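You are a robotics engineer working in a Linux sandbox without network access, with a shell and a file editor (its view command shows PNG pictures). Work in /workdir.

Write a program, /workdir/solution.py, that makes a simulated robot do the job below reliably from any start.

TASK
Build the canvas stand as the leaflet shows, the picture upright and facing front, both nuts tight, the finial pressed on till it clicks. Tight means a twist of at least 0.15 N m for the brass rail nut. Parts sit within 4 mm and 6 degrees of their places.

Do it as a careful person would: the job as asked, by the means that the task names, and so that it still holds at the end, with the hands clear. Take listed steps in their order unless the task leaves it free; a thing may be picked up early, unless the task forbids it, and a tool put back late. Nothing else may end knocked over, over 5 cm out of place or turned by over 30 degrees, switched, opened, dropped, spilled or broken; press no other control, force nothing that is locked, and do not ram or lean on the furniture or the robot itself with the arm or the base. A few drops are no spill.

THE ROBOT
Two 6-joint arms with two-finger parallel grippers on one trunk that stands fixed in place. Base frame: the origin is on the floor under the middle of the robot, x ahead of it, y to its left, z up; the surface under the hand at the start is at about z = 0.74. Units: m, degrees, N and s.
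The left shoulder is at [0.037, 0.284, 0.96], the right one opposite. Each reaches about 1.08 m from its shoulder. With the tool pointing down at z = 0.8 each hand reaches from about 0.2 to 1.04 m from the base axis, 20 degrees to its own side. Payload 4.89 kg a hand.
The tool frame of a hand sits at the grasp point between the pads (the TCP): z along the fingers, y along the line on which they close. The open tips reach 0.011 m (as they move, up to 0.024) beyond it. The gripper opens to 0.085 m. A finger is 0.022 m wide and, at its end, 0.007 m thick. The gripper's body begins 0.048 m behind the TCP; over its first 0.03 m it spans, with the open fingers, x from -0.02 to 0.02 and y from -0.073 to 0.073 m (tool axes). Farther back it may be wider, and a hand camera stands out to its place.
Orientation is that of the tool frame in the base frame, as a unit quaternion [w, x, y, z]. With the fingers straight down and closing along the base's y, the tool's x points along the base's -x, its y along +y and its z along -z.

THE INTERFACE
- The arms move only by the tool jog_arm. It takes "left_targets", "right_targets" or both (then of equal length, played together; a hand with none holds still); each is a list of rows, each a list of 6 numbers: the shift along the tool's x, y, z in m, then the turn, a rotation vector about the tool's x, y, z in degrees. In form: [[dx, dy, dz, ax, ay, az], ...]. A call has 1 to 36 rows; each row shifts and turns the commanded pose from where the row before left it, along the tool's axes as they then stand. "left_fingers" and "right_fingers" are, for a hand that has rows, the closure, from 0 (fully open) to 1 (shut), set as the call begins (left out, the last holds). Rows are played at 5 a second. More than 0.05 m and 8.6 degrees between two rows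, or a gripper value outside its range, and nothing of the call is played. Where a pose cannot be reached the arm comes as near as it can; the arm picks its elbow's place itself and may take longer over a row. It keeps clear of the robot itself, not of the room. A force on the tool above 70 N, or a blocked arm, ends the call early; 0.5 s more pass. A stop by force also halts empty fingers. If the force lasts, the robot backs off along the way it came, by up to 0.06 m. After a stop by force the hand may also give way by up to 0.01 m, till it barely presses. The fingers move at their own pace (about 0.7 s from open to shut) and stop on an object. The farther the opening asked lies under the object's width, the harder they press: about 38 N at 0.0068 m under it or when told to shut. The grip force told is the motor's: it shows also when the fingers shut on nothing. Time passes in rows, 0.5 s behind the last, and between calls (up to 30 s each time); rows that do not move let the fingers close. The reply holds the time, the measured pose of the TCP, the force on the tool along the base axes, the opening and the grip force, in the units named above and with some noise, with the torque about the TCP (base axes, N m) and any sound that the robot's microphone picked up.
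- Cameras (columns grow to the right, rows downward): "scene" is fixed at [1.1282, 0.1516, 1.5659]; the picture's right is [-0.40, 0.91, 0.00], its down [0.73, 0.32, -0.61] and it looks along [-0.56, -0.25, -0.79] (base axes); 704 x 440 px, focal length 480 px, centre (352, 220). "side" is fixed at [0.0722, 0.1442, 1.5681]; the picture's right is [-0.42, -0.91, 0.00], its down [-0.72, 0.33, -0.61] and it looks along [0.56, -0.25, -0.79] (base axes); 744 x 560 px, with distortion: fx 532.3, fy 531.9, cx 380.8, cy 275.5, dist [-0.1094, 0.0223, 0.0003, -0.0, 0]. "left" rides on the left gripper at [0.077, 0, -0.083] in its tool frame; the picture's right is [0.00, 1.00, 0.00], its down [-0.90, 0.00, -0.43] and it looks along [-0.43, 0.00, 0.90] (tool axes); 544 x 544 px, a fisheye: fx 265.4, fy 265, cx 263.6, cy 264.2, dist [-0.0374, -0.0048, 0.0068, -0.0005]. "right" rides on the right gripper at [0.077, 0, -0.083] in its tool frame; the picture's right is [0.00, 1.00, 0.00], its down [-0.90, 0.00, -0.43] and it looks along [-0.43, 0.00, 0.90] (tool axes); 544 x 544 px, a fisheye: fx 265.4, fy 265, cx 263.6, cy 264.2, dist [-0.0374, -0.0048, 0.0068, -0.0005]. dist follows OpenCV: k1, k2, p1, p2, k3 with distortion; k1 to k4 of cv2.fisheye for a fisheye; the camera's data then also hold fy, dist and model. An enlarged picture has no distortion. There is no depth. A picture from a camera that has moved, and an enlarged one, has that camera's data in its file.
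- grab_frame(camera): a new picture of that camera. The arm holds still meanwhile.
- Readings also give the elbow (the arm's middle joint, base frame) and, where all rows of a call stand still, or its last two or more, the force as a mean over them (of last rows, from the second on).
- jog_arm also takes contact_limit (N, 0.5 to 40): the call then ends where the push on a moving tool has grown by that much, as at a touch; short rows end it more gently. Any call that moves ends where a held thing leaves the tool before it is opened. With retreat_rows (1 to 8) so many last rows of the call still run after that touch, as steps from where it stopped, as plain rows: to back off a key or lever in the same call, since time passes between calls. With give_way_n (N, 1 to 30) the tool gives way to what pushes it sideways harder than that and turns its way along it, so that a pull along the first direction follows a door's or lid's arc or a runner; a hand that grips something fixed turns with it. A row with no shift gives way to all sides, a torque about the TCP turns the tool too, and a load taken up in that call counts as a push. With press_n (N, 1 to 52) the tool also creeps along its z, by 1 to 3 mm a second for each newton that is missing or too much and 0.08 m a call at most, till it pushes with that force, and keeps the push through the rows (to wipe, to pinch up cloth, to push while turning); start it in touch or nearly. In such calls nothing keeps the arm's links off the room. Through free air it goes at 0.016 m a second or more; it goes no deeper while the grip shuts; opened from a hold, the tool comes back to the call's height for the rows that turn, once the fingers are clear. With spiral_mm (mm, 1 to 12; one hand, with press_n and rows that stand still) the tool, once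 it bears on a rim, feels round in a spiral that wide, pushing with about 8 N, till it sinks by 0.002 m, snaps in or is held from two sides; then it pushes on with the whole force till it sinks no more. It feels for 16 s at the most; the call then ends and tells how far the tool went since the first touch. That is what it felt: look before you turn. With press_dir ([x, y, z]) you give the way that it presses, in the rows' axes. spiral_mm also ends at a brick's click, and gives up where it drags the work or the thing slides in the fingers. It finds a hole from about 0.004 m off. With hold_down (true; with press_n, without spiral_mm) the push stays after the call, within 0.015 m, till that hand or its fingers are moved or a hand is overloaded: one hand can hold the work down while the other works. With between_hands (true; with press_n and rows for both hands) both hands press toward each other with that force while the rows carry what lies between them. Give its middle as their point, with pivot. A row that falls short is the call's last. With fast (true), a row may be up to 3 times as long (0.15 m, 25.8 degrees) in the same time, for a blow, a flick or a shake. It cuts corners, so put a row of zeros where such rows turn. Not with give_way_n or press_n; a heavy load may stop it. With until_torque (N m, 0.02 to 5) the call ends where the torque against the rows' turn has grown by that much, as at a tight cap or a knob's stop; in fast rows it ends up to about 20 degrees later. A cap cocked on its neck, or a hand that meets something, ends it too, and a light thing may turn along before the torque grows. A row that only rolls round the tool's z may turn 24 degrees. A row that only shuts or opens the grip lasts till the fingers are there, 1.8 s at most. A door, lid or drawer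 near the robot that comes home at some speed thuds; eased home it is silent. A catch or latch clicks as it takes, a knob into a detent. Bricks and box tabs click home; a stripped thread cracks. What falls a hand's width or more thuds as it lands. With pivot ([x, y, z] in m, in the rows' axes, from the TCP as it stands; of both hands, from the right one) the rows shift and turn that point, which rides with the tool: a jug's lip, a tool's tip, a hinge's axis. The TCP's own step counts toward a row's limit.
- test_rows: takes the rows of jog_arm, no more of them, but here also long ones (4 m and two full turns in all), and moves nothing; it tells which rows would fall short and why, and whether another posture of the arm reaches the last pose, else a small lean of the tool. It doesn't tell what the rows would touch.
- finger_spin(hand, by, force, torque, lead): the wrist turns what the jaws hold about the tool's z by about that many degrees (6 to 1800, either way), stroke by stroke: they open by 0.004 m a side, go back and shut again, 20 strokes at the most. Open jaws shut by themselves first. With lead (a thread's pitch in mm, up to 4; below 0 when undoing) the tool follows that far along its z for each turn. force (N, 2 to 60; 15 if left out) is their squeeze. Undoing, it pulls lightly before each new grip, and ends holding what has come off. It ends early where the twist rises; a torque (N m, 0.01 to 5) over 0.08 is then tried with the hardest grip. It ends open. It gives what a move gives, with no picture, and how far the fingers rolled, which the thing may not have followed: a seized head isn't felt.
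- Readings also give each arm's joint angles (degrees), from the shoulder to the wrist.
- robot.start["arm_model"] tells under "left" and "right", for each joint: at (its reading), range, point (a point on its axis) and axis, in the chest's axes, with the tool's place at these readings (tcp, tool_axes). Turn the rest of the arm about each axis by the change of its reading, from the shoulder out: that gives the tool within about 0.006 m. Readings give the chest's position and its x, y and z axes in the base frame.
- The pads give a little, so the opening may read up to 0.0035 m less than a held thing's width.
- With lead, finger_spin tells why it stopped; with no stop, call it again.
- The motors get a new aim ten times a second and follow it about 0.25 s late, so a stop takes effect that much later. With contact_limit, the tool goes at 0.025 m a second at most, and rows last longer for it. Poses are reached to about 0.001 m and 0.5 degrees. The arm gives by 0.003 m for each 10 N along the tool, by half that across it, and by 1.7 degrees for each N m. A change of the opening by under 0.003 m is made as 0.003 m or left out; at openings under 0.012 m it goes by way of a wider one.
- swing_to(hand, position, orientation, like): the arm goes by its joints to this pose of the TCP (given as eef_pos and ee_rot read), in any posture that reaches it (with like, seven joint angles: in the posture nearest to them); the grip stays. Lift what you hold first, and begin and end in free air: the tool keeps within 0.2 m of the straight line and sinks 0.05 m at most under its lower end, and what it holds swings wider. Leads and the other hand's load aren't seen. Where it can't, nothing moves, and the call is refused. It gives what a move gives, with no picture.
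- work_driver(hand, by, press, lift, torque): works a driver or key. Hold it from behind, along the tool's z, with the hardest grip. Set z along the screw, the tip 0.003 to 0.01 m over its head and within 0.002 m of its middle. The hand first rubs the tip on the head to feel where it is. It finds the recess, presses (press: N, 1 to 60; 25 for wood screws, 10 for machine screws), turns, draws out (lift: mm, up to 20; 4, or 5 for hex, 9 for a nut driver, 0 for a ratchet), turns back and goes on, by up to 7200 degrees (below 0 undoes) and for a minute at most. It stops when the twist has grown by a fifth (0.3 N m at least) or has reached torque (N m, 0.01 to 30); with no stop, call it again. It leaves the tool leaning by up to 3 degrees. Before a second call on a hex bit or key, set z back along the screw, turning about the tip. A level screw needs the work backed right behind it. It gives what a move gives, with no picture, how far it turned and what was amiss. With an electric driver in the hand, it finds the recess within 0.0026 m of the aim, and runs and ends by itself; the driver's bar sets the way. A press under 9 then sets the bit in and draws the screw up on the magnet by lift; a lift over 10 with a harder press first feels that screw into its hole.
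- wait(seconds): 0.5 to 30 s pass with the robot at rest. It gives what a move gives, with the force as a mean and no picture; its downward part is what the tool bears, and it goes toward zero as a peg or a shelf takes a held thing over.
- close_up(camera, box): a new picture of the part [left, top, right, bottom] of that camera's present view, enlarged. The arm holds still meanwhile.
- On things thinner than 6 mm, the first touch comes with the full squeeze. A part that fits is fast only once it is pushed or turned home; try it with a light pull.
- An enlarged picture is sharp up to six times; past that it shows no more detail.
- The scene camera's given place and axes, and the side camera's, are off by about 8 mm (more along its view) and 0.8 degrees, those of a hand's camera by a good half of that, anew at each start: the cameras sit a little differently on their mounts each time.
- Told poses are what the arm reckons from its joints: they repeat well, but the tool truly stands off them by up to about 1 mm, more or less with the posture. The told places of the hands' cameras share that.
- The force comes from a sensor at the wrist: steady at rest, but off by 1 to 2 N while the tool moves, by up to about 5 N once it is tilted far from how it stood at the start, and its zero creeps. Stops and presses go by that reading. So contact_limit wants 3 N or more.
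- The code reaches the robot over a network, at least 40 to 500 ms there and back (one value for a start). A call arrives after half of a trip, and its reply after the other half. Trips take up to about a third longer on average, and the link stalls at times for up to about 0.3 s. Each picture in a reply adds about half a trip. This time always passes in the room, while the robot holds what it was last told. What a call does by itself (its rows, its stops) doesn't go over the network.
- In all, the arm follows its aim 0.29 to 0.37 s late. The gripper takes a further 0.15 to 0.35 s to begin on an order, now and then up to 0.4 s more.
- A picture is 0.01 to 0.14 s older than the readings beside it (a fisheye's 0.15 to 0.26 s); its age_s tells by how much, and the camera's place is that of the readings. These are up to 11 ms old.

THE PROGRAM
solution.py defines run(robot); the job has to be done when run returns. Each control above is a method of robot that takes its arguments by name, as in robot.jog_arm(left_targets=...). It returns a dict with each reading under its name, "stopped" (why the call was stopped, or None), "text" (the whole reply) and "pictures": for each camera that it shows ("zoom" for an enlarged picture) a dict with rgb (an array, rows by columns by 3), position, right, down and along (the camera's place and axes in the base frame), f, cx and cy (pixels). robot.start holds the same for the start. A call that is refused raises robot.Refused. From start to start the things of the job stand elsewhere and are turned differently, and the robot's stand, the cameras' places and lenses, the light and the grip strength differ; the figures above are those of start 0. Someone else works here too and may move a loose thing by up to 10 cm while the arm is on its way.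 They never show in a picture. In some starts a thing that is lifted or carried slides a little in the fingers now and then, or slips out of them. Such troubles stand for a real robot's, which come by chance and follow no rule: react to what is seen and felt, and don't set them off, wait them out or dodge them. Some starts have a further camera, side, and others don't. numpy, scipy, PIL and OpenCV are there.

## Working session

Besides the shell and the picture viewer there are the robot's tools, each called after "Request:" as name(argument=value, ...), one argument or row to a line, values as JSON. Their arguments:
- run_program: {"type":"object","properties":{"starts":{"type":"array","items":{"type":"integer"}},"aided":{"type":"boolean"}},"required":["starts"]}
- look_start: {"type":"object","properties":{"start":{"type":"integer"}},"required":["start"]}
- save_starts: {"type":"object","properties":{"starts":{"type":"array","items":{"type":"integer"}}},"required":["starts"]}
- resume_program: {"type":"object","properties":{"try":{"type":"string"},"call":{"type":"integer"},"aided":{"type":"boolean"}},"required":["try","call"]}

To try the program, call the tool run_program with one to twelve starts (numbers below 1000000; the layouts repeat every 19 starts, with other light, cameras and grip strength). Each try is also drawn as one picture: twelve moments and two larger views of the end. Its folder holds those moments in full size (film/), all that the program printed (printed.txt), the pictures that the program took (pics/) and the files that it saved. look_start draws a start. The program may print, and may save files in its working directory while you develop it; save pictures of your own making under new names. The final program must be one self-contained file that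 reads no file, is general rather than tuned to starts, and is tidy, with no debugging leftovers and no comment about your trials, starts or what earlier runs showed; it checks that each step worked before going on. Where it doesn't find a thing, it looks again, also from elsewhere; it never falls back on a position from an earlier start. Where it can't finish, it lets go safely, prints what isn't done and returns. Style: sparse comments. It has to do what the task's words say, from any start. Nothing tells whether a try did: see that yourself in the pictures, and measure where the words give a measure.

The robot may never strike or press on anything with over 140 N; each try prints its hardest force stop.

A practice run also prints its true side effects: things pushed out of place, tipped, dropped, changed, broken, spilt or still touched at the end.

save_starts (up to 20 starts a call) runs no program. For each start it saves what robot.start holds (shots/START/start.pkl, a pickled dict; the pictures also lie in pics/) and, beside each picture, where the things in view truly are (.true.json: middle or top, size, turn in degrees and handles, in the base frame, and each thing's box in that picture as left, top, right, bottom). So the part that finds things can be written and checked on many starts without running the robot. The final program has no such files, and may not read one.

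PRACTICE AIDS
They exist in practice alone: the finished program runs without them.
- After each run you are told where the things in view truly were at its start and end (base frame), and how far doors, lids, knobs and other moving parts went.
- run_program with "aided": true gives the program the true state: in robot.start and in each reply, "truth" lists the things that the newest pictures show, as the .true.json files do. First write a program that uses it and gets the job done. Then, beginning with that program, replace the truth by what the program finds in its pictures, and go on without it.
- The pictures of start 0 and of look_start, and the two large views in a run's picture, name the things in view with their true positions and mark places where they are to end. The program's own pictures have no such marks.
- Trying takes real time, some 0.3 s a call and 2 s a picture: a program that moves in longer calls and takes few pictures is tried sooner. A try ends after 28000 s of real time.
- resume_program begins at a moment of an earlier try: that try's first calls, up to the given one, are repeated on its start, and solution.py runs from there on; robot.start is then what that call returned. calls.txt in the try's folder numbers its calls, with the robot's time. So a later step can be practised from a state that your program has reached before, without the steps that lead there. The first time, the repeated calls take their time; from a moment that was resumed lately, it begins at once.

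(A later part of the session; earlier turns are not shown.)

```bash
cd /workdir; cat src/d_vision.py
```

```text
# Vision: the parts' edges are matched to enlarged pictures of the hand cameras

Match = namedtuple('Match', 'points across outward miss weight good')
Score = namedtuple('Score', 'share worst count')  # matched edges: their share in all, and in the weakest direction
UNKNOWN = 0.3


def facing(edges, eye):
    """Which edge samples show from the eye, given in the part's frame; also for rows of eyes."""
    far = norm(eye - edges[:, :3].mean(0), axis=-1, keepdims=True)
    f1, f2 = (eye @ n.T - (n * edges[:, :3]).sum(1) for n in (edges[:, 6:9], edges[:, 9:12]))
    return np.where(edges[:, 12] > 0, (f1 > 0) != (f2 > 0), np.maximum(f1, f2) > 0.15 * far)


def hidden(eye, points, solids, grow):
    out = np.zeros(len(points), bool)
    if len(points):
        middle = points.mean(0)
        spread, ray = norm(points - middle, axis=1).max(), middle - eye
        for solid in solids:
            rel = solid.T[:3, 3] - eye
            if norm(rel - ray * np.clip(rel @ ray / (ray @ ray), 0, 1)) < spread + norm(solid.half) + 2:
                out |= solid.entry(eye, points, grow) < 1
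    return out


class View:
    def __init__(self, arm, picture, tools, hands):
        """tools maps each arm to its tool pose at that moment, and hands lists the robot's solids."""
        self.arm, self.tools, self.hands = arm, tools, hands
        self.told = frame(np.multiply(picture['position'], 1000), picture['along'], picture['down']) @ inv(MOUNT)
        tools[arm].T = self.told
        self.f, self.centre = picture['f'], np.array([picture['cx'], picture['cy']]) - 0.5
        self.rgb = cv2.GaussianBlur(np.asarray(picture['rgb'], np.float32), (0, 0), 1.0)
        self.size = np.array(self.rgb.shape[1::-1])
        self.slopes = [cv2.Sobel(self.rgb, cv2.CV_32F, *d, scale=1 / 8) for d in ((1, 0), (0, 1))]
        self.faint = 0.8 + 2.2 * np.median(norm(self.slopes[0][::3, ::3], axis=2))

    @property
    def camera(self):
        return self.tools[self.arm].T @ self.arm.lens.T

    def project(self, points):
        p = carry(inv(self.camera), points)
        return self.centre + self.f * p[..., :2] / np.maximum(p[..., 2:], 1e-3)

    def inside(self, uv, border=0):
        return ((uv >= border) & (uv <= self.size - 1 - border)).all(-1)

    def sample(self, image, points, outside=0):
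        uv = self.project(points)
        u, v = np.moveaxis(np.clip(uv + 0.5, 0, self.size - 1).astype(int), -1, 0)
        return np.where(self.inside(uv).T, image[v, u].T, outside).T

    def blue(self):
        """Where the picture has the mat's colour."""
        r, g, b = np.moveaxis(self.rgb, 2, 0)
        return (b - r > 0.05 * (r + b + 10)) & (g > r + 0.2 * (b - r)) & (b > g) & (b > 60)

    def visible(self, thing, around):
        T, eye = thing.chain(self.tools)[-1][1], self.camera[:3, 3]
        edges = thing.shape.edges[facing(thing.shape.edges, carry(inv(T), eye))]
        edges = edges[self.inside(self.project(carry(T, edges[:, :3])), 6)]
        points = carry(T, edges[:, :3])
        others = [s for t in around if t is not thing for s in t.solids(t.chain(self.tools)[-1][1])]
        return edges[~(hidden(eye, points, thing.solids(T), -0.6) | hidden(eye, points, others, 0.3)
                       | hidden(eye, points, self.hands, 1.5))]

    def match(self, T, edges, reach):
        """For each edge sample, the nearest like edge in the picture within reach."""
        points = carry(T, edges[:, :3])
        along = edges[:, 3:6] @ T[:3, :3].T
        across = unit(np.cross(points - self.camera[:3, 3], along))
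        uv = self.project(points)
        tangent = unit(self.project(points + 0.1 * along) - uv)
        normal = tangent[:, ::-1] * [1, -1]
        scale = 10 * ((self.project(points + 0.1 * across) - uv) * normal).sum(1)
        span = np.maximum(reach * np.abs(scale), 2.5)[:, None]
        pitch = np.maximum(span / 16, 0.5)
        steps = np.arange(-17, 18) * pitch
        grid = (uv[:, None] + steps[..., None] * normal[:, None]).astype(np.float32)
        gx, gy = (sum(cv2.remap(g, grid + k * tangent[:, None].astype(np.float32), None, cv2.INTER_LINEAR)
                      for k in (-1.5, 0, 1.5)) / 3 for g in self.slopes)
        nx, ny = normal.T[:, :, None, None]
        strength, skew = norm(gx * nx + gy * ny, axis=2), norm(gy * nx - gx * ny, axis=2)
        a, b, c = strength[:, :-2], strength[:, 1:-1], strength[:, 2:]
        steps = steps[:, 1:-1]
        peak = (b >= a) & (b > c) & (b > self.faint) & (b > 1.6 * skew[:, 1:-1]) & (np.abs(steps) <= span)
        appeal = peak * np.sqrt(np.minimum(b, 12 * self.faint)) * np.exp(-1.2 * (steps / span) ** 2)
        best = np.arange(len(edges)), appeal.argmax(1)
        a, b, c, found = a[best], b[best], c[best], peak[best]
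        miss = (steps[best] + 0.5 * pitch[:, 0] * (a - c) / np.minimum(a - 2 * b + c, -1e-6)) * found / scale
        weight = found * np.minimum(b / (3 * self.faint), 1) / (0.3 ** 2 + (0.6 / scale) ** 2)
        outward = np.clip(((edges[:, 6:9] + edges[:, 9:12]) @ T[:3, :3].T * across).sum(1), -1, 1)
        return Match(points, across, outward, miss, weight, found & (np.abs(miss) < np.hypot(0.5, 1.0 / scale)))

    def prepare(self, known):
        """Maps the depth of the known things, and the distance to all other edges, by their direction."""
        gx, gy = self.slopes
        xx, yy, xy = (gx * gx).sum(2), (gy * gy).sum(2), (gx * gy).sum(2)
        angle, strength = 0.5 * np.arctan2(2 * xy, xx - yy), np.sqrt(np.hypot(xx - yy, 2 * xy))
        parts = [np.int16(40 * strength * f(angle)) for f in (np.cos, np.sin)]
        edges, solids = cv2.Canny(*parts, 50 * self.faint, 80 * self.faint, L2gradient=True), list(self.hands)
        for thing in known:
            T = thing.chain(self.tools)[-1][1]
            solids += thing.solids(T)
            shown = self.visible(thing, ())
            ends = [self.project(carry(T, shown[:, :3] + s * shown[:, 3:6])) for s in (-5, 5)]
            cv2.polylines(edges, list(np.stack(ends, 1).round().astype(np.int32)), False, 0, 5)
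        pixels = np.stack(np.meshgrid(*(np.arange(1, n + 3, 4) for n in self.size)), -1)
        slants = (pixels.reshape(-1, 2) - self.centre) / self.f
        rays = carry(self.camera, np.c_[slants, np.ones(len(slants))])
        self.depth = np.min([s.entry(self.camera[:3, 3], rays) for s in solids], 0).reshape(pixels.shape[:2])
        self.inland = cv2.distanceTransform(np.uint8(self.blue()), cv2.DIST_L2, 3)
        askew = [np.abs((np.degrees(angle) - 22.5 * k) % 180 - 90) > 20 for k in range(8)]
        self.field = np.array([cv2.distanceTransform(np.uint8((edges == 0) | a), cv2.DIST_L2, 3) for a in askew])

    def rate(self, edges, poses, tolerance):
        """For each pose, about the share of the edges that the picture bears out."""
        edges, M = edges.astype(np.float32), (inv(self.camera) @ poses)[:, :3].astype(np.float32)
        p, t = M[:, :, :3] @ edges[:, :3].T + M[:, :, 3:], M[:, :, :3] @ edges[:, 3:6].T
        depth = np.maximum(p[:, 2], 1)
        x, y = p[:, 0] / depth, p[:, 1] / depth
        sector = np.rint(np.arctan2(t[:, 1] - y * t[:, 2], t[:, 0] - x * t[:, 2]) * (8 / np.pi)).astype(np.int32) % 8
        u, v = (np.rint(c + self.f * w).astype(np.int32) for c, w in zip(self.centre.tolist(), (x, y)))
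        i, j = np.clip(v, 0, self.size[1] - 1), np.clip(u, 0, self.size[0] - 1)
        unknown = (i != v) | (j != u) | (depth > self.depth[i // 4, j // 4] + 6)
        worth = np.where(unknown, UNKNOWN, np.maximum(1 - self.field[sector, i, j] * depth / (self.f * tolerance), 0))
        shown = facing(edges, -(M[:, None, :, 3] @ M[:, :, :3])[:, 0])
        return (worth * shown).sum(1) / (np.maximum(shown.sum(1), 0.7 * (edges[:, 12] == 0).sum()) + 1)

    def off_mat(self, points, poses):
        """The poses that put few of the points where the mat shows."""
        misses = np.zeros(len(poses))
        for point in points:
            misses += self.sample(self.inland, poses[:, :3, :3] @ point + poses[:, :3, 3]) > 1.5
            poses, misses = poses[misses <= 0.25 * len(points)], misses[misses <= 0.25 * len(points)]
        return poses


def cells(points):
    """The indices of 2 mm cells in a map of 2 m square that wraps round."""
    return np.rint(points[..., :2] / 2).astype(np.int32) @ np.int32([1000, 1])


class Relief:
    """The heights of things over the table."""

    def __init__(self, things, level):
        self.heights = np.zeros(1000 ** 2, np.float32)
        for solid in (s for t in things for s in t.solids()):
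            points = grid(box(*np.c_[solid.corners().min(0) - 2, solid.corners().max(0) + 2][:2], (level, level)), 2)
            tops = 1e6 * (1 - solid.entry(points[0] + 1e6 * Z, points))
            self.heights[cells(points)] = np.maximum(self.heights[cells(points)], tops)

    def placements(self, shape, rest, spots, yaws, perched):
        """For each yaw, how a part turned like rest comes to lie on the spots; on other things too if perched."""
        balls = np.r_[some(shape.balls[shape.balls[:, 3] > 0], 28), some(shape.balls[shape.balls[:, 3] == 0], 12)]
        points, middle = carry(rest, balls[:, :3]), carry(rest, shape.middle)
        rises = np.array([0, 4, -4, 8, -8, 13, -13, 20, -20, 30, -30, 45, -45])
        halves = np.abs(points).max(0)[:2]
        slopes = np.array(list(itertools.product(*(rises[np.abs(rises) < 0.8 * h] / h for h in halves))))
        tilts = np.array([frame(middle, (-a, -b, 1), Y) for a, b in slopes]) @ shift(*-middle) @ rest
        undersides = np.float32(points[:, 2] - balls[:, 3]).clip(0)
        for yaw in yaws:
            R = turn(0, 0, yaw)
            needs = self.heights[cells(spots)[:, None] + cells(carry(R, points))] - undersides
            raised = needs.max(1) > 2
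            poses = [moved(np.tile(R @ rest, ((~raised).sum(), 1, 1)), spots[~raised])]
            if perched:
                needs = np.ascontiguousarray(needs[raised].T)
                lifts = np.array([(needs - np.float32(points[:, :2] @ slope)[:, None]).max(0) for slope in slopes])
                poses.append(moved((R @ tilts)[lifts.argmin(0)], spots[raised] + np.outer(lifts.min(0), Z)))
            yield np.concatenate(poses)


def likeliest(views, shape, edges, poses, tolerance, keep):
    """The poses that the views bear out best, and their ratings."""
    ratings, middles = np.zeros(len(poses)), poses[:, :3, :3] @ shape.middle + poses[:, :3, 3]
    for view in views:
        shown = np.flatnonzero(view.inside(view.project(middles), -shape.radius / 2))
        for i in range(0, len(shown), 1000):
            ratings[shown[i:i + 1000]] += view.rate(edges, poses[shown[i:i + 1000]], tolerance) - UNKNOWN
    order = np.argsort(-ratings)[:keep]
    return poses[order], ratings[order]


def search(views, shape, rest, spots, relief, perched, pitch):
    """Distinct likely poses, with their ratings, of a part that lies like rest."""
    upward = np.maximum(shape.edges[:, 6:9] @ rest[2, :3], shape.edges[:, 9:12] @ rest[2, :3])
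    edges = shape.edges[(upward > 0.3) | (shape.edges[:, 12] > 0) | (carry(rest, shape.edges[:, :3])[:, 2] > 25)]
    core, middles = some(shape.balls[shape.balls[:, 3] > 0, :3], 12), spots + carry(rest, shape.middle)
    inland = np.max([v.sample(v.inland, middles, -1) for v in views], 0)
    spots = spots[(inland >= 0) & (inland < (15 + 25 * perched if shape.warm else np.inf))]
    steps = 1 if not shape.spins and abs(rest[2, 2]) > 0.99 else 4 * int(np.clip(shape.radius / pitch, 6, 45))
    kept, distinct = [], []
    for poses in relief.placements(shape, rest, spots, np.arange(steps) * 360 / steps, perched):
        for view in views * shape.warm:
            poses = view.off_mat(core, poses)
        kept.append(likeliest(views, shape, edges[:40 if shape.spins else 150], poses, 2 * pitch, 5000 // steps)[0])
    for pose, rating in zip(*likeliest(views, shape, edges, np.concatenate(kept), 1.3 * pitch, 600)):
        marks = carry(pose, [shape.middle + shape.radius / 3 * e for e in (Z, -Z, Y)[:2 + (shape.spins == 1)]])
        if len(distinct) < 12 and all(norm(marks - m, axis=1).max() > 3 * pitch for _, _, m in distinct):
            distinct.append((rating, pose, marks))
    return [found[:2] for found in distinct]


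class Knob:
    """Lets a fit move a body about a pivot; sigma holds the likely shifts and turns along the pivot's axes."""

    def __init__(self, body, sigma, pivot=SAME, start=None):
        self.body, self.sigma, self.pivot = body, np.maximum(sigma, 1e-3), pivot
        self.start = body.T if start is None else start

    def value(self):
        return offset(self.start @ self.pivot, self.body.T @ self.pivot)

    def limit(self, times):
        self.body.T = self.turned(self.start, np.clip(self.value(), -times * self.sigma, times * self.sigma))

    def turned(self, T, v):
        return T @ self.pivot @ twist(v) @ inv(self.pivot)


def lying(thing, play=8, lift=0.5, tilt=0.1):
    """The knob of a part that goes on lying as it does."""
    shape, T = thing.shape, thing.T
    middle = carry(T, shape.middle)
    spin = 0 if not shape.spins and abs(T[2, 2]) > 0.9 else np.degrees(play / shape.radius)
    level = shift(*middle[:2], thing.level) @ turn(*np.degrees(np.cross(T[:3, :3] @ thing.up, Z))) @ shift(*-middle) @ T
    return Knob(thing, [play, play, lift, tilt, tilt, spin], inv(T) @ shift(*middle), level)


def propped(thing, play=3):
    """The knob of a part that lies on something else."""
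    shape = thing.shape
    levers = np.array([norm(np.cross(shape.corners - shape.middle, axis), axis=1).max() for axis in (X, Y, Z)])
    turns = np.degrees(0.7 / levers) * [1, 1, bool(shape.spins)]
    return Knob(thing, play * np.r_[1, 1, 1, turns], shift(*shape.middle))


def spot(views, knob, span=3):
    """The place of the knob's thing in prepared views, roughly, where it may be too far off for a fit."""
    thing, rng = knob.body, np.random.default_rng(0)
    edges, T = thing.shape.edges[:250], thing.T
    for scale, tolerance in ((span, 6), (span / 4, 3)):
        tried = knob.turned(T, rng.uniform(-scale, scale, (2000, 6)) * knob.sigma)
        parents = [thing.chain(v.tools)[-2][1] for v in views]
        T = tried[np.argmax(sum(v.rate(edges, P @ tried, tolerance) for v, P in zip(views, parents)))]
    return T


def fit(views, things, knobs, around, reaches=(4, 3, 2, 1.3, 0.9, 0.9)):
    """Turns the knobs till the things' edges lie on the pictures' edges, and scores each thing.

    Each thing may look a little swollen, so that its size in a picture is not taken for its distance.
    """
    columns = {k.body: (slice(6 * i, 6 * i + 6), k) for i, k in enumerate(knobs)}
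    sigma = np.concatenate([k.sigma for k in knobs] + [[0.3] * len(things)])
    for n, reach in enumerate(reaches):
        if n % 3 == 0:
            shown = [(v, t, v.visible(t, around)) for v in views for t in things]
        blocks = []
        for view, thing, edges in shown:
            if len(edges) < 3:
                continue
            m = view.match(thing.chain(view.tools)[-1][1], edges, reach)
            J = np.zeros((len(edges), len(sigma)))
            J[:, things.index(thing) - len(things)] = m.outward
            for sign, body in ((1, thing), (-1, view.arm.lens)):
                for link, T in body.chain(view.tools):
                    if link in columns:
                        F = T @ columns[link][1].pivot
                        spin = np.radians(np.cross(m.points - F[:3, 3], m.across))
                        J[:, columns[link][0]] += sign * np.c_[m.across @ F[:3, :3], spin @ F[:3, :3]]
            blocks.append((J, m.miss, m.weight, m.good, np.full(len(J), things.index(thing))))
        if not blocks:
            return {thing: Score(0, 0, 0) for thing in things}
        J, miss, weight, good, owner = map(np.concatenate, zip(*blocks))
        prior, change = np.concatenate([k.value() for k in knobs] + [[0] * len(things)]), np.zeros(len(sigma))
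        for width in (0.7, 0.5, 0.4, 0.3, 0.3):
            w = weight / (1 + ((miss - J @ change) / (width * max(reach, 1.5))) ** 2) ** 2
            change = np.linalg.solve((J.T * w) @ J + np.diag(sigma ** -2), J.T @ (w * miss) - prior / sigma ** 2)
        for where, knob in columns.values():
            knob.body.T = knob.turned(knob.body.T, change[where])
    scores = {}
    for i, thing in enumerate(things):
        mine, worst = owner == i, 1.0
        if thing in columns and (columns[thing][1].sigma > 1.4).any():
            where, knob = columns[thing]
            A = (J[mine, where] * knob.sigma / knob.sigma[:3].max())[:, knob.sigma > 1.4]
            worst = eigh(A[good[mine]].T @ A[good[mine]], A.T @ A + 0.3 * np.eye(A.shape[1]), eigvals_only=True)[0]
        scores[thing] = Score(good[mine].sum() / (mine.sum() + 8), worst, good[mine].sum())
    return scores


def sure(score):
    return bool(score.share > 0.5 and score.count > 18)


def plain(score):
    """Whether a match is good enough to go by where nothing was expected."""
    return bool(score.share > 0.56 and score.worst > 0.38 and score.count > 20)


def refit(views, knobs, around, starts=()):
    """Fits the first knob's thing from where it is, and, unless that is plainly right, from other starts too."""
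    knob, thing = knobs[0], knobs[0].body
    begin, results = [k.body.T for k in knobs], []
    leaps = [knob.turned(thing.T, s * v) for v in np.diag(knob.sigma)[knob.sigma > 1.4] for s in (2, -2)]
    for n, start in enumerate([thing.T, *starts, *leaps]):
        for k, T in zip(knobs, [start] + begin[1:]):
            k.body.T = T
        score = fit(views, [thing], knobs, around)[thing]
        results.append((score.share + 0.3 * min(score.worst, 0.5) + 0.05 * (n == 0), score, [k.body.T for k in knobs]))
        if score.share > 0.7 and score.worst > 0.5:
            break
    _, score, ends = max(results, key=lambda r: r[0])
    for k, T in zip(knobs, ends if sure(score) else begin):
        k.body.T = T
    return score
```

```bash
cd /workdir; cat src/c_arm.py; cat dev/hooks.py; cat dev/off.py; cat dev/sub.py
```

```text
# The arms: kinematics, clearance, routes and moves

DOWN = np.diag([-1.0, 1, -1])
MOUNT = frame((76.8, 0, -83), heading(180, 64.5), -heading(0, 25.5))
JOINT_RANGE = np.array([[-55, 72], [-70, 105], [10, 158], [-58, 265], [12, 168], [-170, 170]])
JOINT_LEVER = np.array([12, 12, 8, 5, 5, 3])
LINK_RADII = np.array([62, 58, 62, 48, 42, 42, 42])


class Arm(Body):
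    def __init__(self, cell, name, side):
        super().__init__(SAME)
        self.cell, self.name, self.side = cell, name, side
        self.lens = Body(MOUNT, self)
        self.fisheye = cell.robot.start['pictures'][name]
        self.held, self.grasp, self.source, self.trim, self.bumps = None, None, None, SAME, []
        self.base = np.array([60.0, 420 * side, 960])
        self.read(cell.robot.start)
        self.rest, self.trail = np.array([-35.0, 0, 75, 75, 90, 0]), [self.q]

    def read(self, reply):
        w, x, y, z = reply[self.name + '_ee_rot']
        self.T = shift(*np.multiply(reply[self.name + '_eef_pos'], 1000))
        self.T[:3, :3] = Rotation.from_quat([x, y, z, w]).as_matrix()
        self.T = self.T @ self.trim
        self.q = np.delete(reply[self.name + '_joint angles'], 2)
        self.width = reply[self.name + '_gripper_width'] * 1000
        self.squeeze = reply[self.name + '_grasp_force']
        self.force = np.array(reply[self.name + '_ft_force'])

    def posture(self, q):
        """The tool poses and the ends of the links for rows of joint angles."""
        q, s = np.atleast_2d(q), self.side
        pan = about(2, -s * q[:, 0])
        out = s * pan[:, :, 1]
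        elbow = self.base + 425 * (pan @ about(1, q[:, 1]))[:, :, 2]
        wrist = elbow + 392 * (pan @ about(1, q[:, 1] + q[:, 2]))[:, :, 2]
        F = pan @ about(1, q[:, 1] + q[:, 2] - q[:, 3])
        knuckle = wrist - 134 * out
        hand = knuckle + 100 * F[:, :, 0]
        T = np.tile(SAME, (len(q), 1, 1))
        T[:, :3, :3] = F @ about(0, s * (q[:, 4] - 90)) @ about(2, s * q[:, 5]) @ DOWN
        z = T[:, :3, 2]
        T[:, :3, 3] = hand + 242 * z
        links = [(self.base - 165 * out, self.base + out), (self.base - 138 * out, elbow - 138 * out),
                 (elbow - 165 * out, elbow + 15 * out), (elbow, wrist), (wrist + 25 * out, knuckle),
                 (knuckle - 25 * F[:, :, 0], hand), (hand - 30 * z, hand + 40 * z)]
        return T, np.moveaxis(np.array(links), 2, 0)

    def solve(self, T):
        """Rows of joint angles for tool poses, NaN where there are none."""
        T, s = np.reshape(T, (-1, 4, 4)), self.side
        hand = T[:, :3, 3] - 242 * T[:, :3, 2] - self.base
        with np.errstate(invalid='ignore'):
            pan = np.degrees(np.arctan2(hand[:, 1], hand[:, 0]) + np.arcsin(s * 134 / norm(hand[:, :2], axis=1)))
            back = about(2, -pan)
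            R, hand = back @ T[:, :3, :3] @ DOWN, (back @ hand[:, :, None])[:, :, 0]
            pitch = np.arctan2(R[:, 0, 2], R[:, 2, 2])
            x, z = hand[:, 0] - 100 * np.cos(pitch), hand[:, 2] + 100 * np.sin(pitch)
            bend = np.arccos((x ** 2 + z ** 2 - 425 ** 2 - 392 ** 2) / (2 * 425 * 392))
            lean = np.arctan2(x, z) - np.arctan2(392 * np.sin(bend), 425 + 392 * np.cos(bend))
            q = np.c_[-s * pan, np.degrees(np.c_[lean, bend, lean + bend - pitch,
                                                 np.pi / 2 - s * np.arcsin(np.clip(R[:, 1, 2], -1, 1)),
                                                 s * np.arctan2(R[:, 1, 0], R[:, 1, 1])])]
            q[:, 3] = (q[:, 3] + 77) % 360 - 77
            q[~((q >= JOINT_RANGE[:, 0]) & (q <= JOINT_RANGE[:, 1])).all(1)] = np.nan
        return q

    def solids(self, q=None, width=None):
        T, links = self.posture(self.q if q is None else q)
        rods = [rod(a - 0.7 * r * unit(b - a), b + 0.7 * r * unit(b - a), r) for (a, b), r in zip(links[0], LINK_RADII)]
        return rods + [s.at(self.T if q is None else T[0]) for s in gripper(self.width if width is None else width)]

    def bulk(self, q=None):
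        """What the other arm has to keep out of."""
        load = self.held.solids(self.posture(self.q if q is None else q)[0][0] @ self.held.T) if self.held else []
        return [s.grown(22) for s in self.solids(q) + load]

    def outline(self):
        """Balls that fill the hand and what it holds."""
        balls = gripper_balls(round(self.width))
        if self.held:
            load = self.held.shape.balls
            return np.r_[balls, np.c_[carry(self.held.T, load[:, :3]), load[:, 3]]]
        return balls

    def room(self, q, balls, solids):
        """The gap to the solids, less a reserve for the links; far below zero for rows without a posture."""
        q = np.atleast_2d(q)
        gaps, ok = np.full(len(q), -99.0), np.isfinite(q).all(1)
        if not ok.any():
            return gaps
        T, links = self.posture(q[ok])
        hand = balls[:, :3] @ T[:, :3, :3].transpose(0, 2, 1) + T[:, None, :3, 3]
        spots = [(k, t) for k, n in enumerate((0, 10, 5, 12, 6, 5, 4)) for t in np.linspace(0.2 * (k == 1), 1, n)]
        k, t = np.array(spots).T
        k = k.astype(int)
        arm = links[:, k, 0] + t[:, None] * (links[:, k, 1] - links[:, k, 0])
        gap = clearance(solids, np.concatenate([hand, arm], 1), np.r_[balls[:, 3], LINK_RADII[k] + 10])
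        for k in range(4):
            a, d = links[:, k, :1], links[:, k, 1:] - links[:, k, :1]
            rel = hand[:, ::3] - a
            rel -= d * np.clip((rel * d).sum(2, keepdims=True) / (d * d).sum(2, keepdims=True), 0, 1)
            gap = np.minimum(gap, (norm(rel, axis=2) - balls[::3, 3]).min(1) - LINK_RADII[k] - 30)
        gaps[ok] = np.min([gap] + [norm((q[ok] - bump) * JOINT_LEVER, axis=1) - 50 for bump in self.bumps], 0)
        return gaps

    def effort(self, q):
        """Grows near the ends of the joints' ranges."""
        spare = np.minimum(q - JOINT_RANGE[:, 0], JOINT_RANGE[:, 1] - q)
        return (np.maximum(1 - spare / 18, 0) ** 2).sum(-1)

    def load_at(self, q):
        """Where the middle of the held part is for rows of joint angles."""
        return self.posture(q)[0][:, :3] @ np.r_[carry(self.held.T, self.held.shape.middle), 1]

    def low_postures(self, ends, rng, count=150):
        """Postures between the ends that have the held part just over the table."""
        places, turns = (np.interp(rng.uniform(-0.4, 1.4, (count, 1)), (0, 1), (0, 1)) for _ in range(2))
        first, last = self.load_at(ends)
        middles = rng.normal(first + places * (last - first), 60)
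        middles[:, 2] = self.cell.table.T[2, 3] + rng.uniform(50, 150 + self.held.shape.radius, count)
        q = ends[0] + turns * (ends[1] - ends[0])
        return self.solve(moved(self.posture(q)[0], middles - self.load_at(q)))

    def route(self, goal):
        """Straight legs through the joints' space, as roomy as they can be had. A part is carried low over the mat."""
        balls, solids = self.outline(), self.cell.obstacles(self.held) + self.cell.other(self).bulk()
        ends = np.array([self.q, goal])
        slack = self.room(ends, balls, solids)

        def free(q):
            away = norm((q[:, None] - ends) * JOINT_LEVER, axis=2)
            return self.room(q, balls, solids) >= np.minimum((slack - 2 + 0.08 * away).min(1), margin)

        def between(a, b):
            return np.linspace(a, b, 2 + int(norm((b - a) * JOINT_LEVER) / 12))

        lifted = self.solve([backed(moved(T, up * Z), back) for T in self.posture(ends)[0]
                             for up in (0, 50, 130, 250) for back in (0, 60, 150) if up or back])
        rng = np.random.default_rng(0)
        for count, margin in ((0, 20), (30, 20), (30, 12), (150, 12), (150, 7)):
            mix = rng.dirichlet((0.6, 0.6, 0.6), count) @ np.r_[ends, [self.rest]]
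            jitter = twist(rng.normal(0, (70, 70, 70, 18, 18, 30), (count, 6)))
            near = self.solve(moved(self.posture(ends)[0][:, None] @ jitter, 60 * Z))
            nodes = np.r_[lifted, self.trail[-10:], [self.rest], near, np.clip(rng.normal(mix, 18), *JOINT_RANGE.T)]
            nodes = np.r_[nodes, self.low_postures(ends, rng)] if self.held else nodes
            nodes = np.r_[ends, nodes[free(nodes)]]
            p = self.posture(nodes)[0][:, :3, 3]
            steps = np.abs(nodes[:, None] - nodes)
            cost = np.maximum(norm(p[:, None] - p, axis=2) / 42, steps.max(2) / 8) + steps.sum(2) / 60 + 1.5
            if self.held:
                passed = [nodes[:, None] + t * (nodes - nodes[:, None]) for t in (0.03, 0.35, 0.65, 0.97)]
                cost *= sum(self.cell.hazard(self.load_at(q.reshape(-1, 6))).reshape(cost.shape) for q in passed)
            proven = set()
            for _ in range(60 + 2 * count):
                before = shortest_path(cost, indices=1, return_predecessors=True)[1]
                if before[0] < 0:
                    break
                path = [0]
                while path[-1] != 1:
                    path.append(before[path[-1]])
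                for i, j in zip(path, path[1:]):
                    if (i, j) not in proven and not free(between(nodes[i], nodes[j])).all():
                        cost[i, j] = cost[j, i] = 0
                        break
                    proven.add((i, j))
                else:
                    return [between(nodes[i], nodes[j]) for i, j in zip(path, path[1:])]
        raise NoWay('no free way for the %s arm' % self.name)

    def call(self, tool, **arguments):
        reply = self.cell.call(tool, **arguments)
        if self.held and reply['stopped'] and 'contact_limit' not in arguments:
            self.cell.call('wait', seconds=0.5)
        if self.held and (self.width < self.grasp.width - 4.5 or self.squeeze < 4):
            self.held.put(self.held.pose, self.cell.table)
            self.held = None
            raise Slipped('the part left the fingers')
        return reply

    def play(self, poses, **options):
        """Goes through the poses, a row each, and tells whether it was stopped."""
        rows = [(offset(a, b) * np.repeat([0.001, 1], 3)).tolist() for a, b in zip([self.T] + poses, poses)]
        return any(self.call('jog_arm', **{self.name + '_targets': rows[i:i + 36]}, **options)['stopped']
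                   for i in range(0, len(rows), 36))

    def line(self, goal, step=25, settle=0, **options):
        v = offset(self.T, goal)
        count = int(np.ceil(max(norm(v[:3]) / step, norm(v[3:]) / min(7, step / 2), 1)))
        return self.play([self.T @ twist(v * k / count) for k in range(1, count + 1)] + [goal] * settle, **options)

    def nudge(self, v, step=25, **options):
        return self.line(moved(self.T, v), step, **options)

    def travel(self, q, settle=2):
        if not np.isfinite(q).all():
            raise Trouble('a place is beyond the %s arm' % self.name)
        for _ in range(2):
            if np.abs(self.q - q).max() < 1:
                return
            poses = [self.T]
            for leg in self.route(q):
                fine = self.posture(np.linspace(leg[0], leg[-1], 2 * len(leg)))[0]
                for T, ahead in zip(fine, fine[1:]):
                    v = offset(poses[-1], ahead)
                    if norm(v[:3]) > 46 or norm(v[3:]) > 8.3:
                        poses.append(T)
                poses += [fine[-1]] * 2
                self.trail.append(leg[0])
            if self.play(poses[1:] + poses[-1:] * (settle - 1)) or norm(self.force) > 17:
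                self.bumps.append(self.q)
                reached = np.argmin([norm(offset(self.T, T)) for T in poses])
                for T in poses[:reached][:-6:-1]:
                    self.line(T)
                raise Trouble('the %s arm met something on its way' % self.name)
        if np.abs(self.q - q).max() > 3:
            raise Trouble('the %s arm did not get where it was sent' % self.name)

    def window(self, points):
        """The box of the fisheye picture whose enlargement shows the points, with a margin."""
        p = carry(inv(self.lens.pose), points)
        xy = np.clip(p[:, :2] / np.maximum(p[:, 2:], 0.3 * norm(p[:, :2], axis=1, keepdims=True)), -1.4, 1.4)
        half = np.clip(0.54 * np.ptp(xy, axis=0).max(), 0.18, 1.1)
        middle = np.clip((xy.min(0) + xy.max(0)) / 2, half - 1.4, 1.4 - half)
        corners, c = middle + half * np.array([[[-1, -1], [-1, 1], [1, -1], [1, 1]]]), self.fisheye
        K = np.array([[c['f'], 0, c['cx']], [0, c['fy'], c['cy']], [0, 0, 1]])
        u, v = cv2.fisheye.distortPoints(corners, K, np.array(c['dist'], float))[0].T
        edges = u[:2].max(), v[::2].max(), u[2:].min(), v[1::2].min()
        return [int(np.clip(e, 0, size)) for e, size in zip(edges, 2 * c['rgb'].shape[1::-1])]

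    def fingers(self, width):
        closure = float(np.clip(1 - width / 85.5, 0, 1))
        self.call('jog_arm', **{self.name + '_targets': [[0] * 6], self.name + '_fingers': closure})
# ---- dev hooks (not in the final program)
import pickle as _pk, time as _tm, os as _os, traceback as _tb
np.set_printoptions(precision=1, suppress=True, linewidth=220)
_LOG = open('log.txt', 'w') if not globals().get('OFFLINE') else None
_S = dict(clock=0, nv=0, nf=0, ncall=0, cell=None, t0=_tm.time())
def log(*a):
    t = '%6.1f c%d ' % (_S['clock'], _S['ncall']) + ' '.join(str(x) for x in a)
    if _LOG: _LOG.write(t + '\n'); _LOG.flush()
    else: __import__("builtins").print(t)
def tname(b):
    return b.shape.name if hasattr(b, 'shape') else getattr(b, 'name', 'lens' if isinstance(b.parent, Arm) else 'tool')
def dump_state(c):
    def ref(p): return ('arm', p.name) if isinstance(p, Arm) else ('table',) if p is c.table else ('thing', c.things.index(p))
    return dict(slack=c.slack, fisheye=[{k: v for k, v in a.fisheye.items() if k != 'rgb'} for a in c.arms], table=c.table.T, mat=tuple(c.mat), clutter=[tuple(s) for s in c.clutter],
                things=[dict(name=t.shape.name, T=t.T, parent=ref(t.parent), up=t.up, level=t.level, seat=t.seat and 1 + c.seats.index(t.seat)) for t in c.things],
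                arms=[dict(T=a.T, q=a.q, width=a.width, lens=a.lens.T, trim=a.trim, grasp=a.grasp and tuple(a.grasp)) for a in c.arms])
def load_state(c, d, arms=True):
    c.table.T = d['table']; c.mat = Solid(*d['mat']); c.clutter = [Solid(*s) for s in d['clutter']]
    c.things = [Thing(SHAPES[t['name']], t['T'], c.table) for t in d['things']]
    c.leaflet = c.things[1] if c.things else None; c.foot = c.things[0] if c.things else None; c.slack = d.get('slack', c.slack); c.seats = leaflet_steps(c.foot) if c.foot else []
    for a, e in zip(c.arms, d['arms']):
        a.lens.T = e['lens']; a.grasp = e['grasp'] and Grip(*e['grasp']); a.held = None
        if arms: a.T, a.q, a.width, a.trim = e['T'], e['q'], e['width'], e['trim']
    for t, e in zip(c.things, d['things']):
        p = e['parent']; t.up, t.level = e['up'], e['level']
        if p[0] == 'arm': t.parent = c.arms[p[1] == 'right']; t.parent.held = t
        if p[0] == 'thing': t.parent = c.things[p[1]]
        if e['seat']:
            t.seat = c.seats[e['seat'] - 1]; t.seat.part = t
def overlay(view, things, around, reach=0.9):
    im = cv2.resize(view.raw, None, fx=1.5, fy=1.5, interpolation=cv2.INTER_CUBIC)
    for t in things:
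        e = view.visible(t, around)
        if len(e) < 1: continue
        m = view.match(t.chain(view.tools)[-1][1], e, reach)
        for uv, g in zip(view.project(m.points), m.good):
            cv2.circle(im, tuple(int(((x + .5) * 1.5 - .5) * 8) for x in uv), 11, (0, 255, 0) if g else (255, 0, 60), -1, 16, 3)
    return im
def save_jpg(name, im): cv2.imwrite(name, im[..., ::-1], [1, 88])
_vi = View.__init__
def _vinit(self, arm, picture, tools, hands):
    _vi(self, arm, picture, tools, hands); self.raw = np.ascontiguousarray(picture['rgb']); self.id = _S['nv']; _S['nv'] += 1; _S['ncall'] += 1
    if _LOG:
        d = {k: v for k, v in picture.items() if k != 'rgb'}; d['png'] = cv2.imencode('.png', self.raw)[1]
        _pk.dump(dict(picture=d, arm=arm.name, state=dump_state(arm.cell)), open('v%03d.pkl' % self.id, 'wb'))
        log('view', self.id, arm.name, 'f', self.f, 'eye', self.camera[:3, 3], 'faint %.1f' % self.faint, 'cam-tcp', offset(arm.T, self.told)[:3])
View.__init__ = _vinit
_fit = fit; _quiet = [0]
def fit(views, things, knobs, around, *a, **k):
    t0 = _tm.process_time(); before = [kn.body.T for kn in knobs]; r = _fit(views, things, knobs, around, *a, **k)
    if not _quiet[0]:
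        log('fit', _S['nf'], 'views', [v.id for v in views], ' '.join('%s(%.2f %.2f %d)' % (tname(t), *r[t]) for t in things), '%.1fs' % (_tm.process_time() - t0))
        log('      ', ' '.join('%s%s' % (tname(kn.body), np.array2string(kn.value(), precision=2, floatmode='fixed', sign='+').replace(' ', ',')) for kn in knobs))
        if _LOG:
            for v in views: save_jpg('f%03d_%03d.jpg' % (_S['nf'], v.id), overlay(v, things, around))
        _S['nf'] += 1
    return r
_loc = Cell.locate
def _locate(self, shape, views, area, known, *a, **k):
    t0 = _tm.process_time(); _quiet[0] += 1
    try: t, s = _loc(self, shape, views, area, known, *a, **k)
    finally: _quiet[0] -= 1
    log('locate', shape.name, [v.id for v in views], '(%.2f %.2f %d)' % tuple(s), t and t.middle, t and t.pose[:3, 0].round(2).tolist(), t and t.up, '%.1fs' % (_tm.process_time() - t0))
    return t, s
Cell.locate = _locate
_call = Cell.call
def _ccall(self, tool, **k):
    _S['cell'] = self; r = _call(self, tool, **k)
    if tool == 'close_up':
        if 'heard' in r['text']: log('   close_up', r['text'][-200:])
        return r
    _S['clock'] = r['clock']; _S['ncall'] += 1
    h = k.get('hand') or ('left' if 'left_targets' in k else 'right'); a = self.arms[h == 'right']
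    rows = np.array(k.get(h + '_targets', [[0] * 6])); extra = {x: y for x, y in k.items() if 'targets' not in x}
    tail = [l for l in r['text'].split('\n') if not l.startswith(('left_', 'right_', 'chest', 'clock')) and 'joints allow a turn' not in l]
    log('  ', tool, h[0], len(rows), 'd', rows[:, :3].sum(0) * 1000, extra or '', '->', a.T[:3, 3], 'F', a.force, 'M', r[h + '_wrist_torque'], 'w %.1f/%.0f' % (a.width, a.squeeze),
        ' '.join(tail).replace('the force on the tool changed by as much as was asked; the commanded pose now lies on the row\'s line, as far along as the tool got', 'TOUCH'))
    return r
Cell.call = _ccall
def wrap(cls, name, show=lambda self, r, *a, **k: ''):
    f = getattr(cls, name)
    def g(self, *a, **k):
        t0 = _tm.process_time()
        try: r = f(self, *a, **k)
        except Trouble as e:
            log('!!', name, type(e).__name__, e); raise
        log(name, show(self, r, *a, **k), '%.1fs' % (_tm.process_time() - t0)); return r
    setattr(cls, name, g)
wrap(Cell, 'vantage', lambda s, r, *a, **k: '%s %s' % (r[0].name, r[1].round()))
wrap(Arm, 'route', lambda s, r, *a, **k: '%s %d legs' % (s.name, len(r)))
wrap(Cell, 'find_mat', lambda s, r, *a, **k: '%s %s' % (s.mat.T[:3, 3], s.mat.half))

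def _mv(s, mv, *a, **k):
    P = mv.part.pose @ mv.spin @ mv.grip.T
    return '%s %s cost %.1f w %.0f at %s z %s cam %s skew %d stop %s' % (mv.part.shape.name, mv.arm.name, mv.cost, mv.grip.width, mv.grip.T[:3, 3], P[:3, 2], P[:3, 0], mv.skew, mv.stop is not None and (carry(mv.stop, mv.part.shape.middle), mv.stop[2, :3], mv.stroke and mv.stroke[2:]))
wrap(Planner, 'plan', _mv)
def _rel(s, r, arm, seat, *a, **k):
    return '%s seat->part ' % (r,) + np.array2string(offset(seat.pose, arm.held.pose), precision=2) + ' slid %s foot %s' % (offset(arm.grasp.T, inv(arm.held.T)), s.foot.T[:3, 3])
wrap(Job, 'measure', _rel)
wrap(Job, 'find_on_seat', lambda s, r, seat, part, *a: '%s %s seat->part %s holds %s' % (part.shape.name, r, np.array2string(offset(seat.pose, part.pose), precision=2), seat.holds(part, 3, 2)))
wrap(Job, 'regrip', _mv)
wrap(Job, 'review', lambda s, r: str([x.shape.name for x in r]) + ''.join('\n   %-8s seat %s foot %s' % (x.shape.name, offset(x.pose, x.part.pose), offset(s.foot.pose @ x.nominal, x.part.pose)) for x in s.seats))
for _n in ('grasp', 'set_down', 'thread', 'sight', 'refind', 'find_stand', 'unload', 'approach', 'orient', 'recover', 'drag', 'rake'): wrap(Job, _n)
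for _n in ('screw', 'click'): wrap(Job, _n, lambda s, r, *a: str(r))
wrap(Arm, 'travel', lambda s, r, *a, **k: s.name)
_refit = refit
def refit(views, knobs, around, *a):
    t0 = _tm.process_time(); _quiet[0] += 1; t = knobs[0].body; before = t.T
    try: r = _refit(views, knobs, around, *a)
    finally: _quiet[0] -= 1
    log('refit', _S['nf'], 'views', [v.id for v in views], '%s(%.2f %.2f %d)' % (tname(t), *r), 'by', offset(before @ knobs[0].pivot, t.T @ knobs[0].pivot), '%.1fs' % (_tm.process_time() - t0))
    if _LOG and (not sure(r) or len(knobs) == 1):
        for v in views: save_jpg('f%03d_%03d.jpg' % (_S['nf'], v.id), overlay(v, [t], around))
    _S['nf'] += 1
    return r
_step = Job.step
def _jstep(self, seat):
    k = self.seats.index(seat)
    if seat.part: return
    if k >= globals().get('UPTO', 99): raise Trouble('dev stop')
    if k == 0: mark(self, 0)
    _step(self, seat); mark(self, k + 1)
Job.step = _jstep
_build = Job.build
def _jbuild(self):
    try: _build(self)
    except Trouble: raise
    except Exception: log(_tb.format_exc()); _print('EXC', _tb.format_exc()[-300:]); raise
Job.build = _jbuild
_print = print
def print(*a):
    log('PRINT', *a); _print('[%d c%d]' % (_S['clock'], _S['ncall']), *a)
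def mark(c, name):
    _pk.dump(dict(dump_state(c), call=_S['ncall']), open('state_%s.pkl' % name, 'wb')); log('== MARK', name, 'call', _S['ncall'])
def resumed(robot, blob):
    import base64, types
    d = _pk.loads(base64.b64decode(blob)); _S['ncall'] = d['call']
    start = dict(robot.start); start['pictures'] = {n: dict(f, rgb=np.zeros((544, 544, 3), np.uint8)) for n, f in zip(('left', 'right'), d['fisheye'])}
    class R:
        def __getattr__(s, n): return start if n == 'start' else getattr(robot, n)
    c = Job(R()); load_state(c, d); return c

_pic = picture
def picture(view, canvas):
    r = _pic(view, canvas); log('picture', view.id, r); return r

_run = run
def run(robot):
    global Job
    try:
        if 'BLOB' in globals():
            c = resumed(robot, BLOB); c.survey = lambda: None
            globals()['leaflet_steps'] = lambda foot: c.seats
            Job = lambda robot: c
        _run(robot)
    except Exception as e:
        log(_tb.format_exc()); _print('EXC', repr(e))
    _print(_S['clock'], 'calls', _S['ncall'], 'cpu %.0f wall %.0f' % (_tm.process_time(), _tm.time() - _S['t0']))
"""offline helpers: m = module with hooks; mock robot"""
import sys,pickle,os,numpy as np,cv2,time; sys.tracebacklimit=6
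sys.path.insert(0,'/workdir/dev')
import build,truth
m=build.load(); m.OFFLINE=True
exec(compile(open('/workdir/dev/hooks.py').read(),'dev/hooks.py','exec'),m.__dict__)
for f in ('hooks2',):
    if os.path.exists(f'/workdir/dev/{f}.py'): exec(compile(open(f'/workdir/dev/{f}.py').read(),f,'exec'),m.__dict__)
from scipy.spatial.transform import Rotation as Rot
class Mock:
    def __init__(s,k=0): s.start=truth.start(k); s.r=dict(s.start); s.r.update(stopped=None,text='',clock=0); s.rows=0
    def jog_arm(s,**k):
        for a in s.cell.arms:
            if a.name+'_targets' not in k: continue
            T=a.T@m.inv(a.trim); rows=k[a.name+'_targets']; assert 1<=len(rows)<=36
            for r in rows:
                r=np.array(r,float); assert m.norm(r[:3])<=.05 and m.norm(r[3:])<=8.6,r
                T=T@m.twist(r*np.repeat([1000,1],3))
            q=a.solve(T)[0]
            if np.isfinite(q).all(): s.r[a.name+'_joint angles']=np.insert(q,2,0)
            s.r[a.name+'_eef_pos']=T[:3,3]/1000; s.r[a.name+'_ee_rot']=np.roll(Rot.from_matrix(T[:3,:3]).as_quat(),1)
            s.r['clock']+=len(rows)*.2+.8
            if a.name+'_fingers' in k: s.r[a.name+'_gripper_width']=.0855*(1-k[a.name+'_fingers'])
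        return s.r
def cell(k=0):
    r=Mock(k); c=getattr(m,'Job',m.Cell)(r); r.cell=c; return c
def view(c,run,i,state=True,tools=None):
    d=pickle.load(open(f'/workdir/runs/{run}/v{i:03d}.pkl','rb')); p=dict(d['picture']); p['rgb']=cv2.imdecode(p['png'],1)
    if state: m.load_state(c,d['state'])
    else:
        for a,e in zip(c.arms,d['state']['arms']): a.T,a.q,a.width=e['T'],e['q'],e['width']
    a=c.arms[d['arm']=='right']
    v=m.View(a,p,tools or {x:m.Body(x.T) for x in c.arms},a.solids()[7:-2]+c.other(a).solids()); v.id=i; return v
def from_truth(c,k):
    c.things=[]; L=truth.load(k); out=[]
    foot=[t for t in L if t['name']=='easel foot'][0]
    L.sort(key=lambda t:(t is not foot,t['name']!='leaflet',abs(t['centre'][1]-foot['centre'][1])))
    nl=0
    for t in L:
        n=t['name'].split()[-1]; s=m.SHAPES[n]; x,y=np.array(t['centre'][:2])*1000
        if n=='leaflet':
            nl+=1
            if nl>1: continue
        T=m.shift(x,y,0)@m.turn(0,0,t['yaw'])
        if n in('upright','mast'): T=T@m.shift(0,0,s.corners[:,1].max())@m.turn(-90,0,0)@m.shift(*-s.middle)
        else: T=T@s.rests[0]
        c.things.append(m.Thing(s,T,c.table))
    c.foot=c.things[0]; c.leaflet=c.things[1]; lf=c.things[1].T
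    fx,fy=c.foot.T[:2,3]
    c.mat=m.box((-360,360),(-175,175),(-1,1),m.shift(fx,fy+50,0)@m.turn(0,0,180))
    return c
def show(ims,out='/tmp/o.png',cols=3,scale=1,labels=None):
    from sheet import sheet; from PIL import Image
    sheet([Image.fromarray(i) for i in ims],out,cols,scale,labels)
def sub(f,a,b):
    f='/workdir/'+f; s=open(f).read(); assert s.count(a)==1,(f,a,s.count(a)); open(f,'w').write(s.replace(a,b))
```

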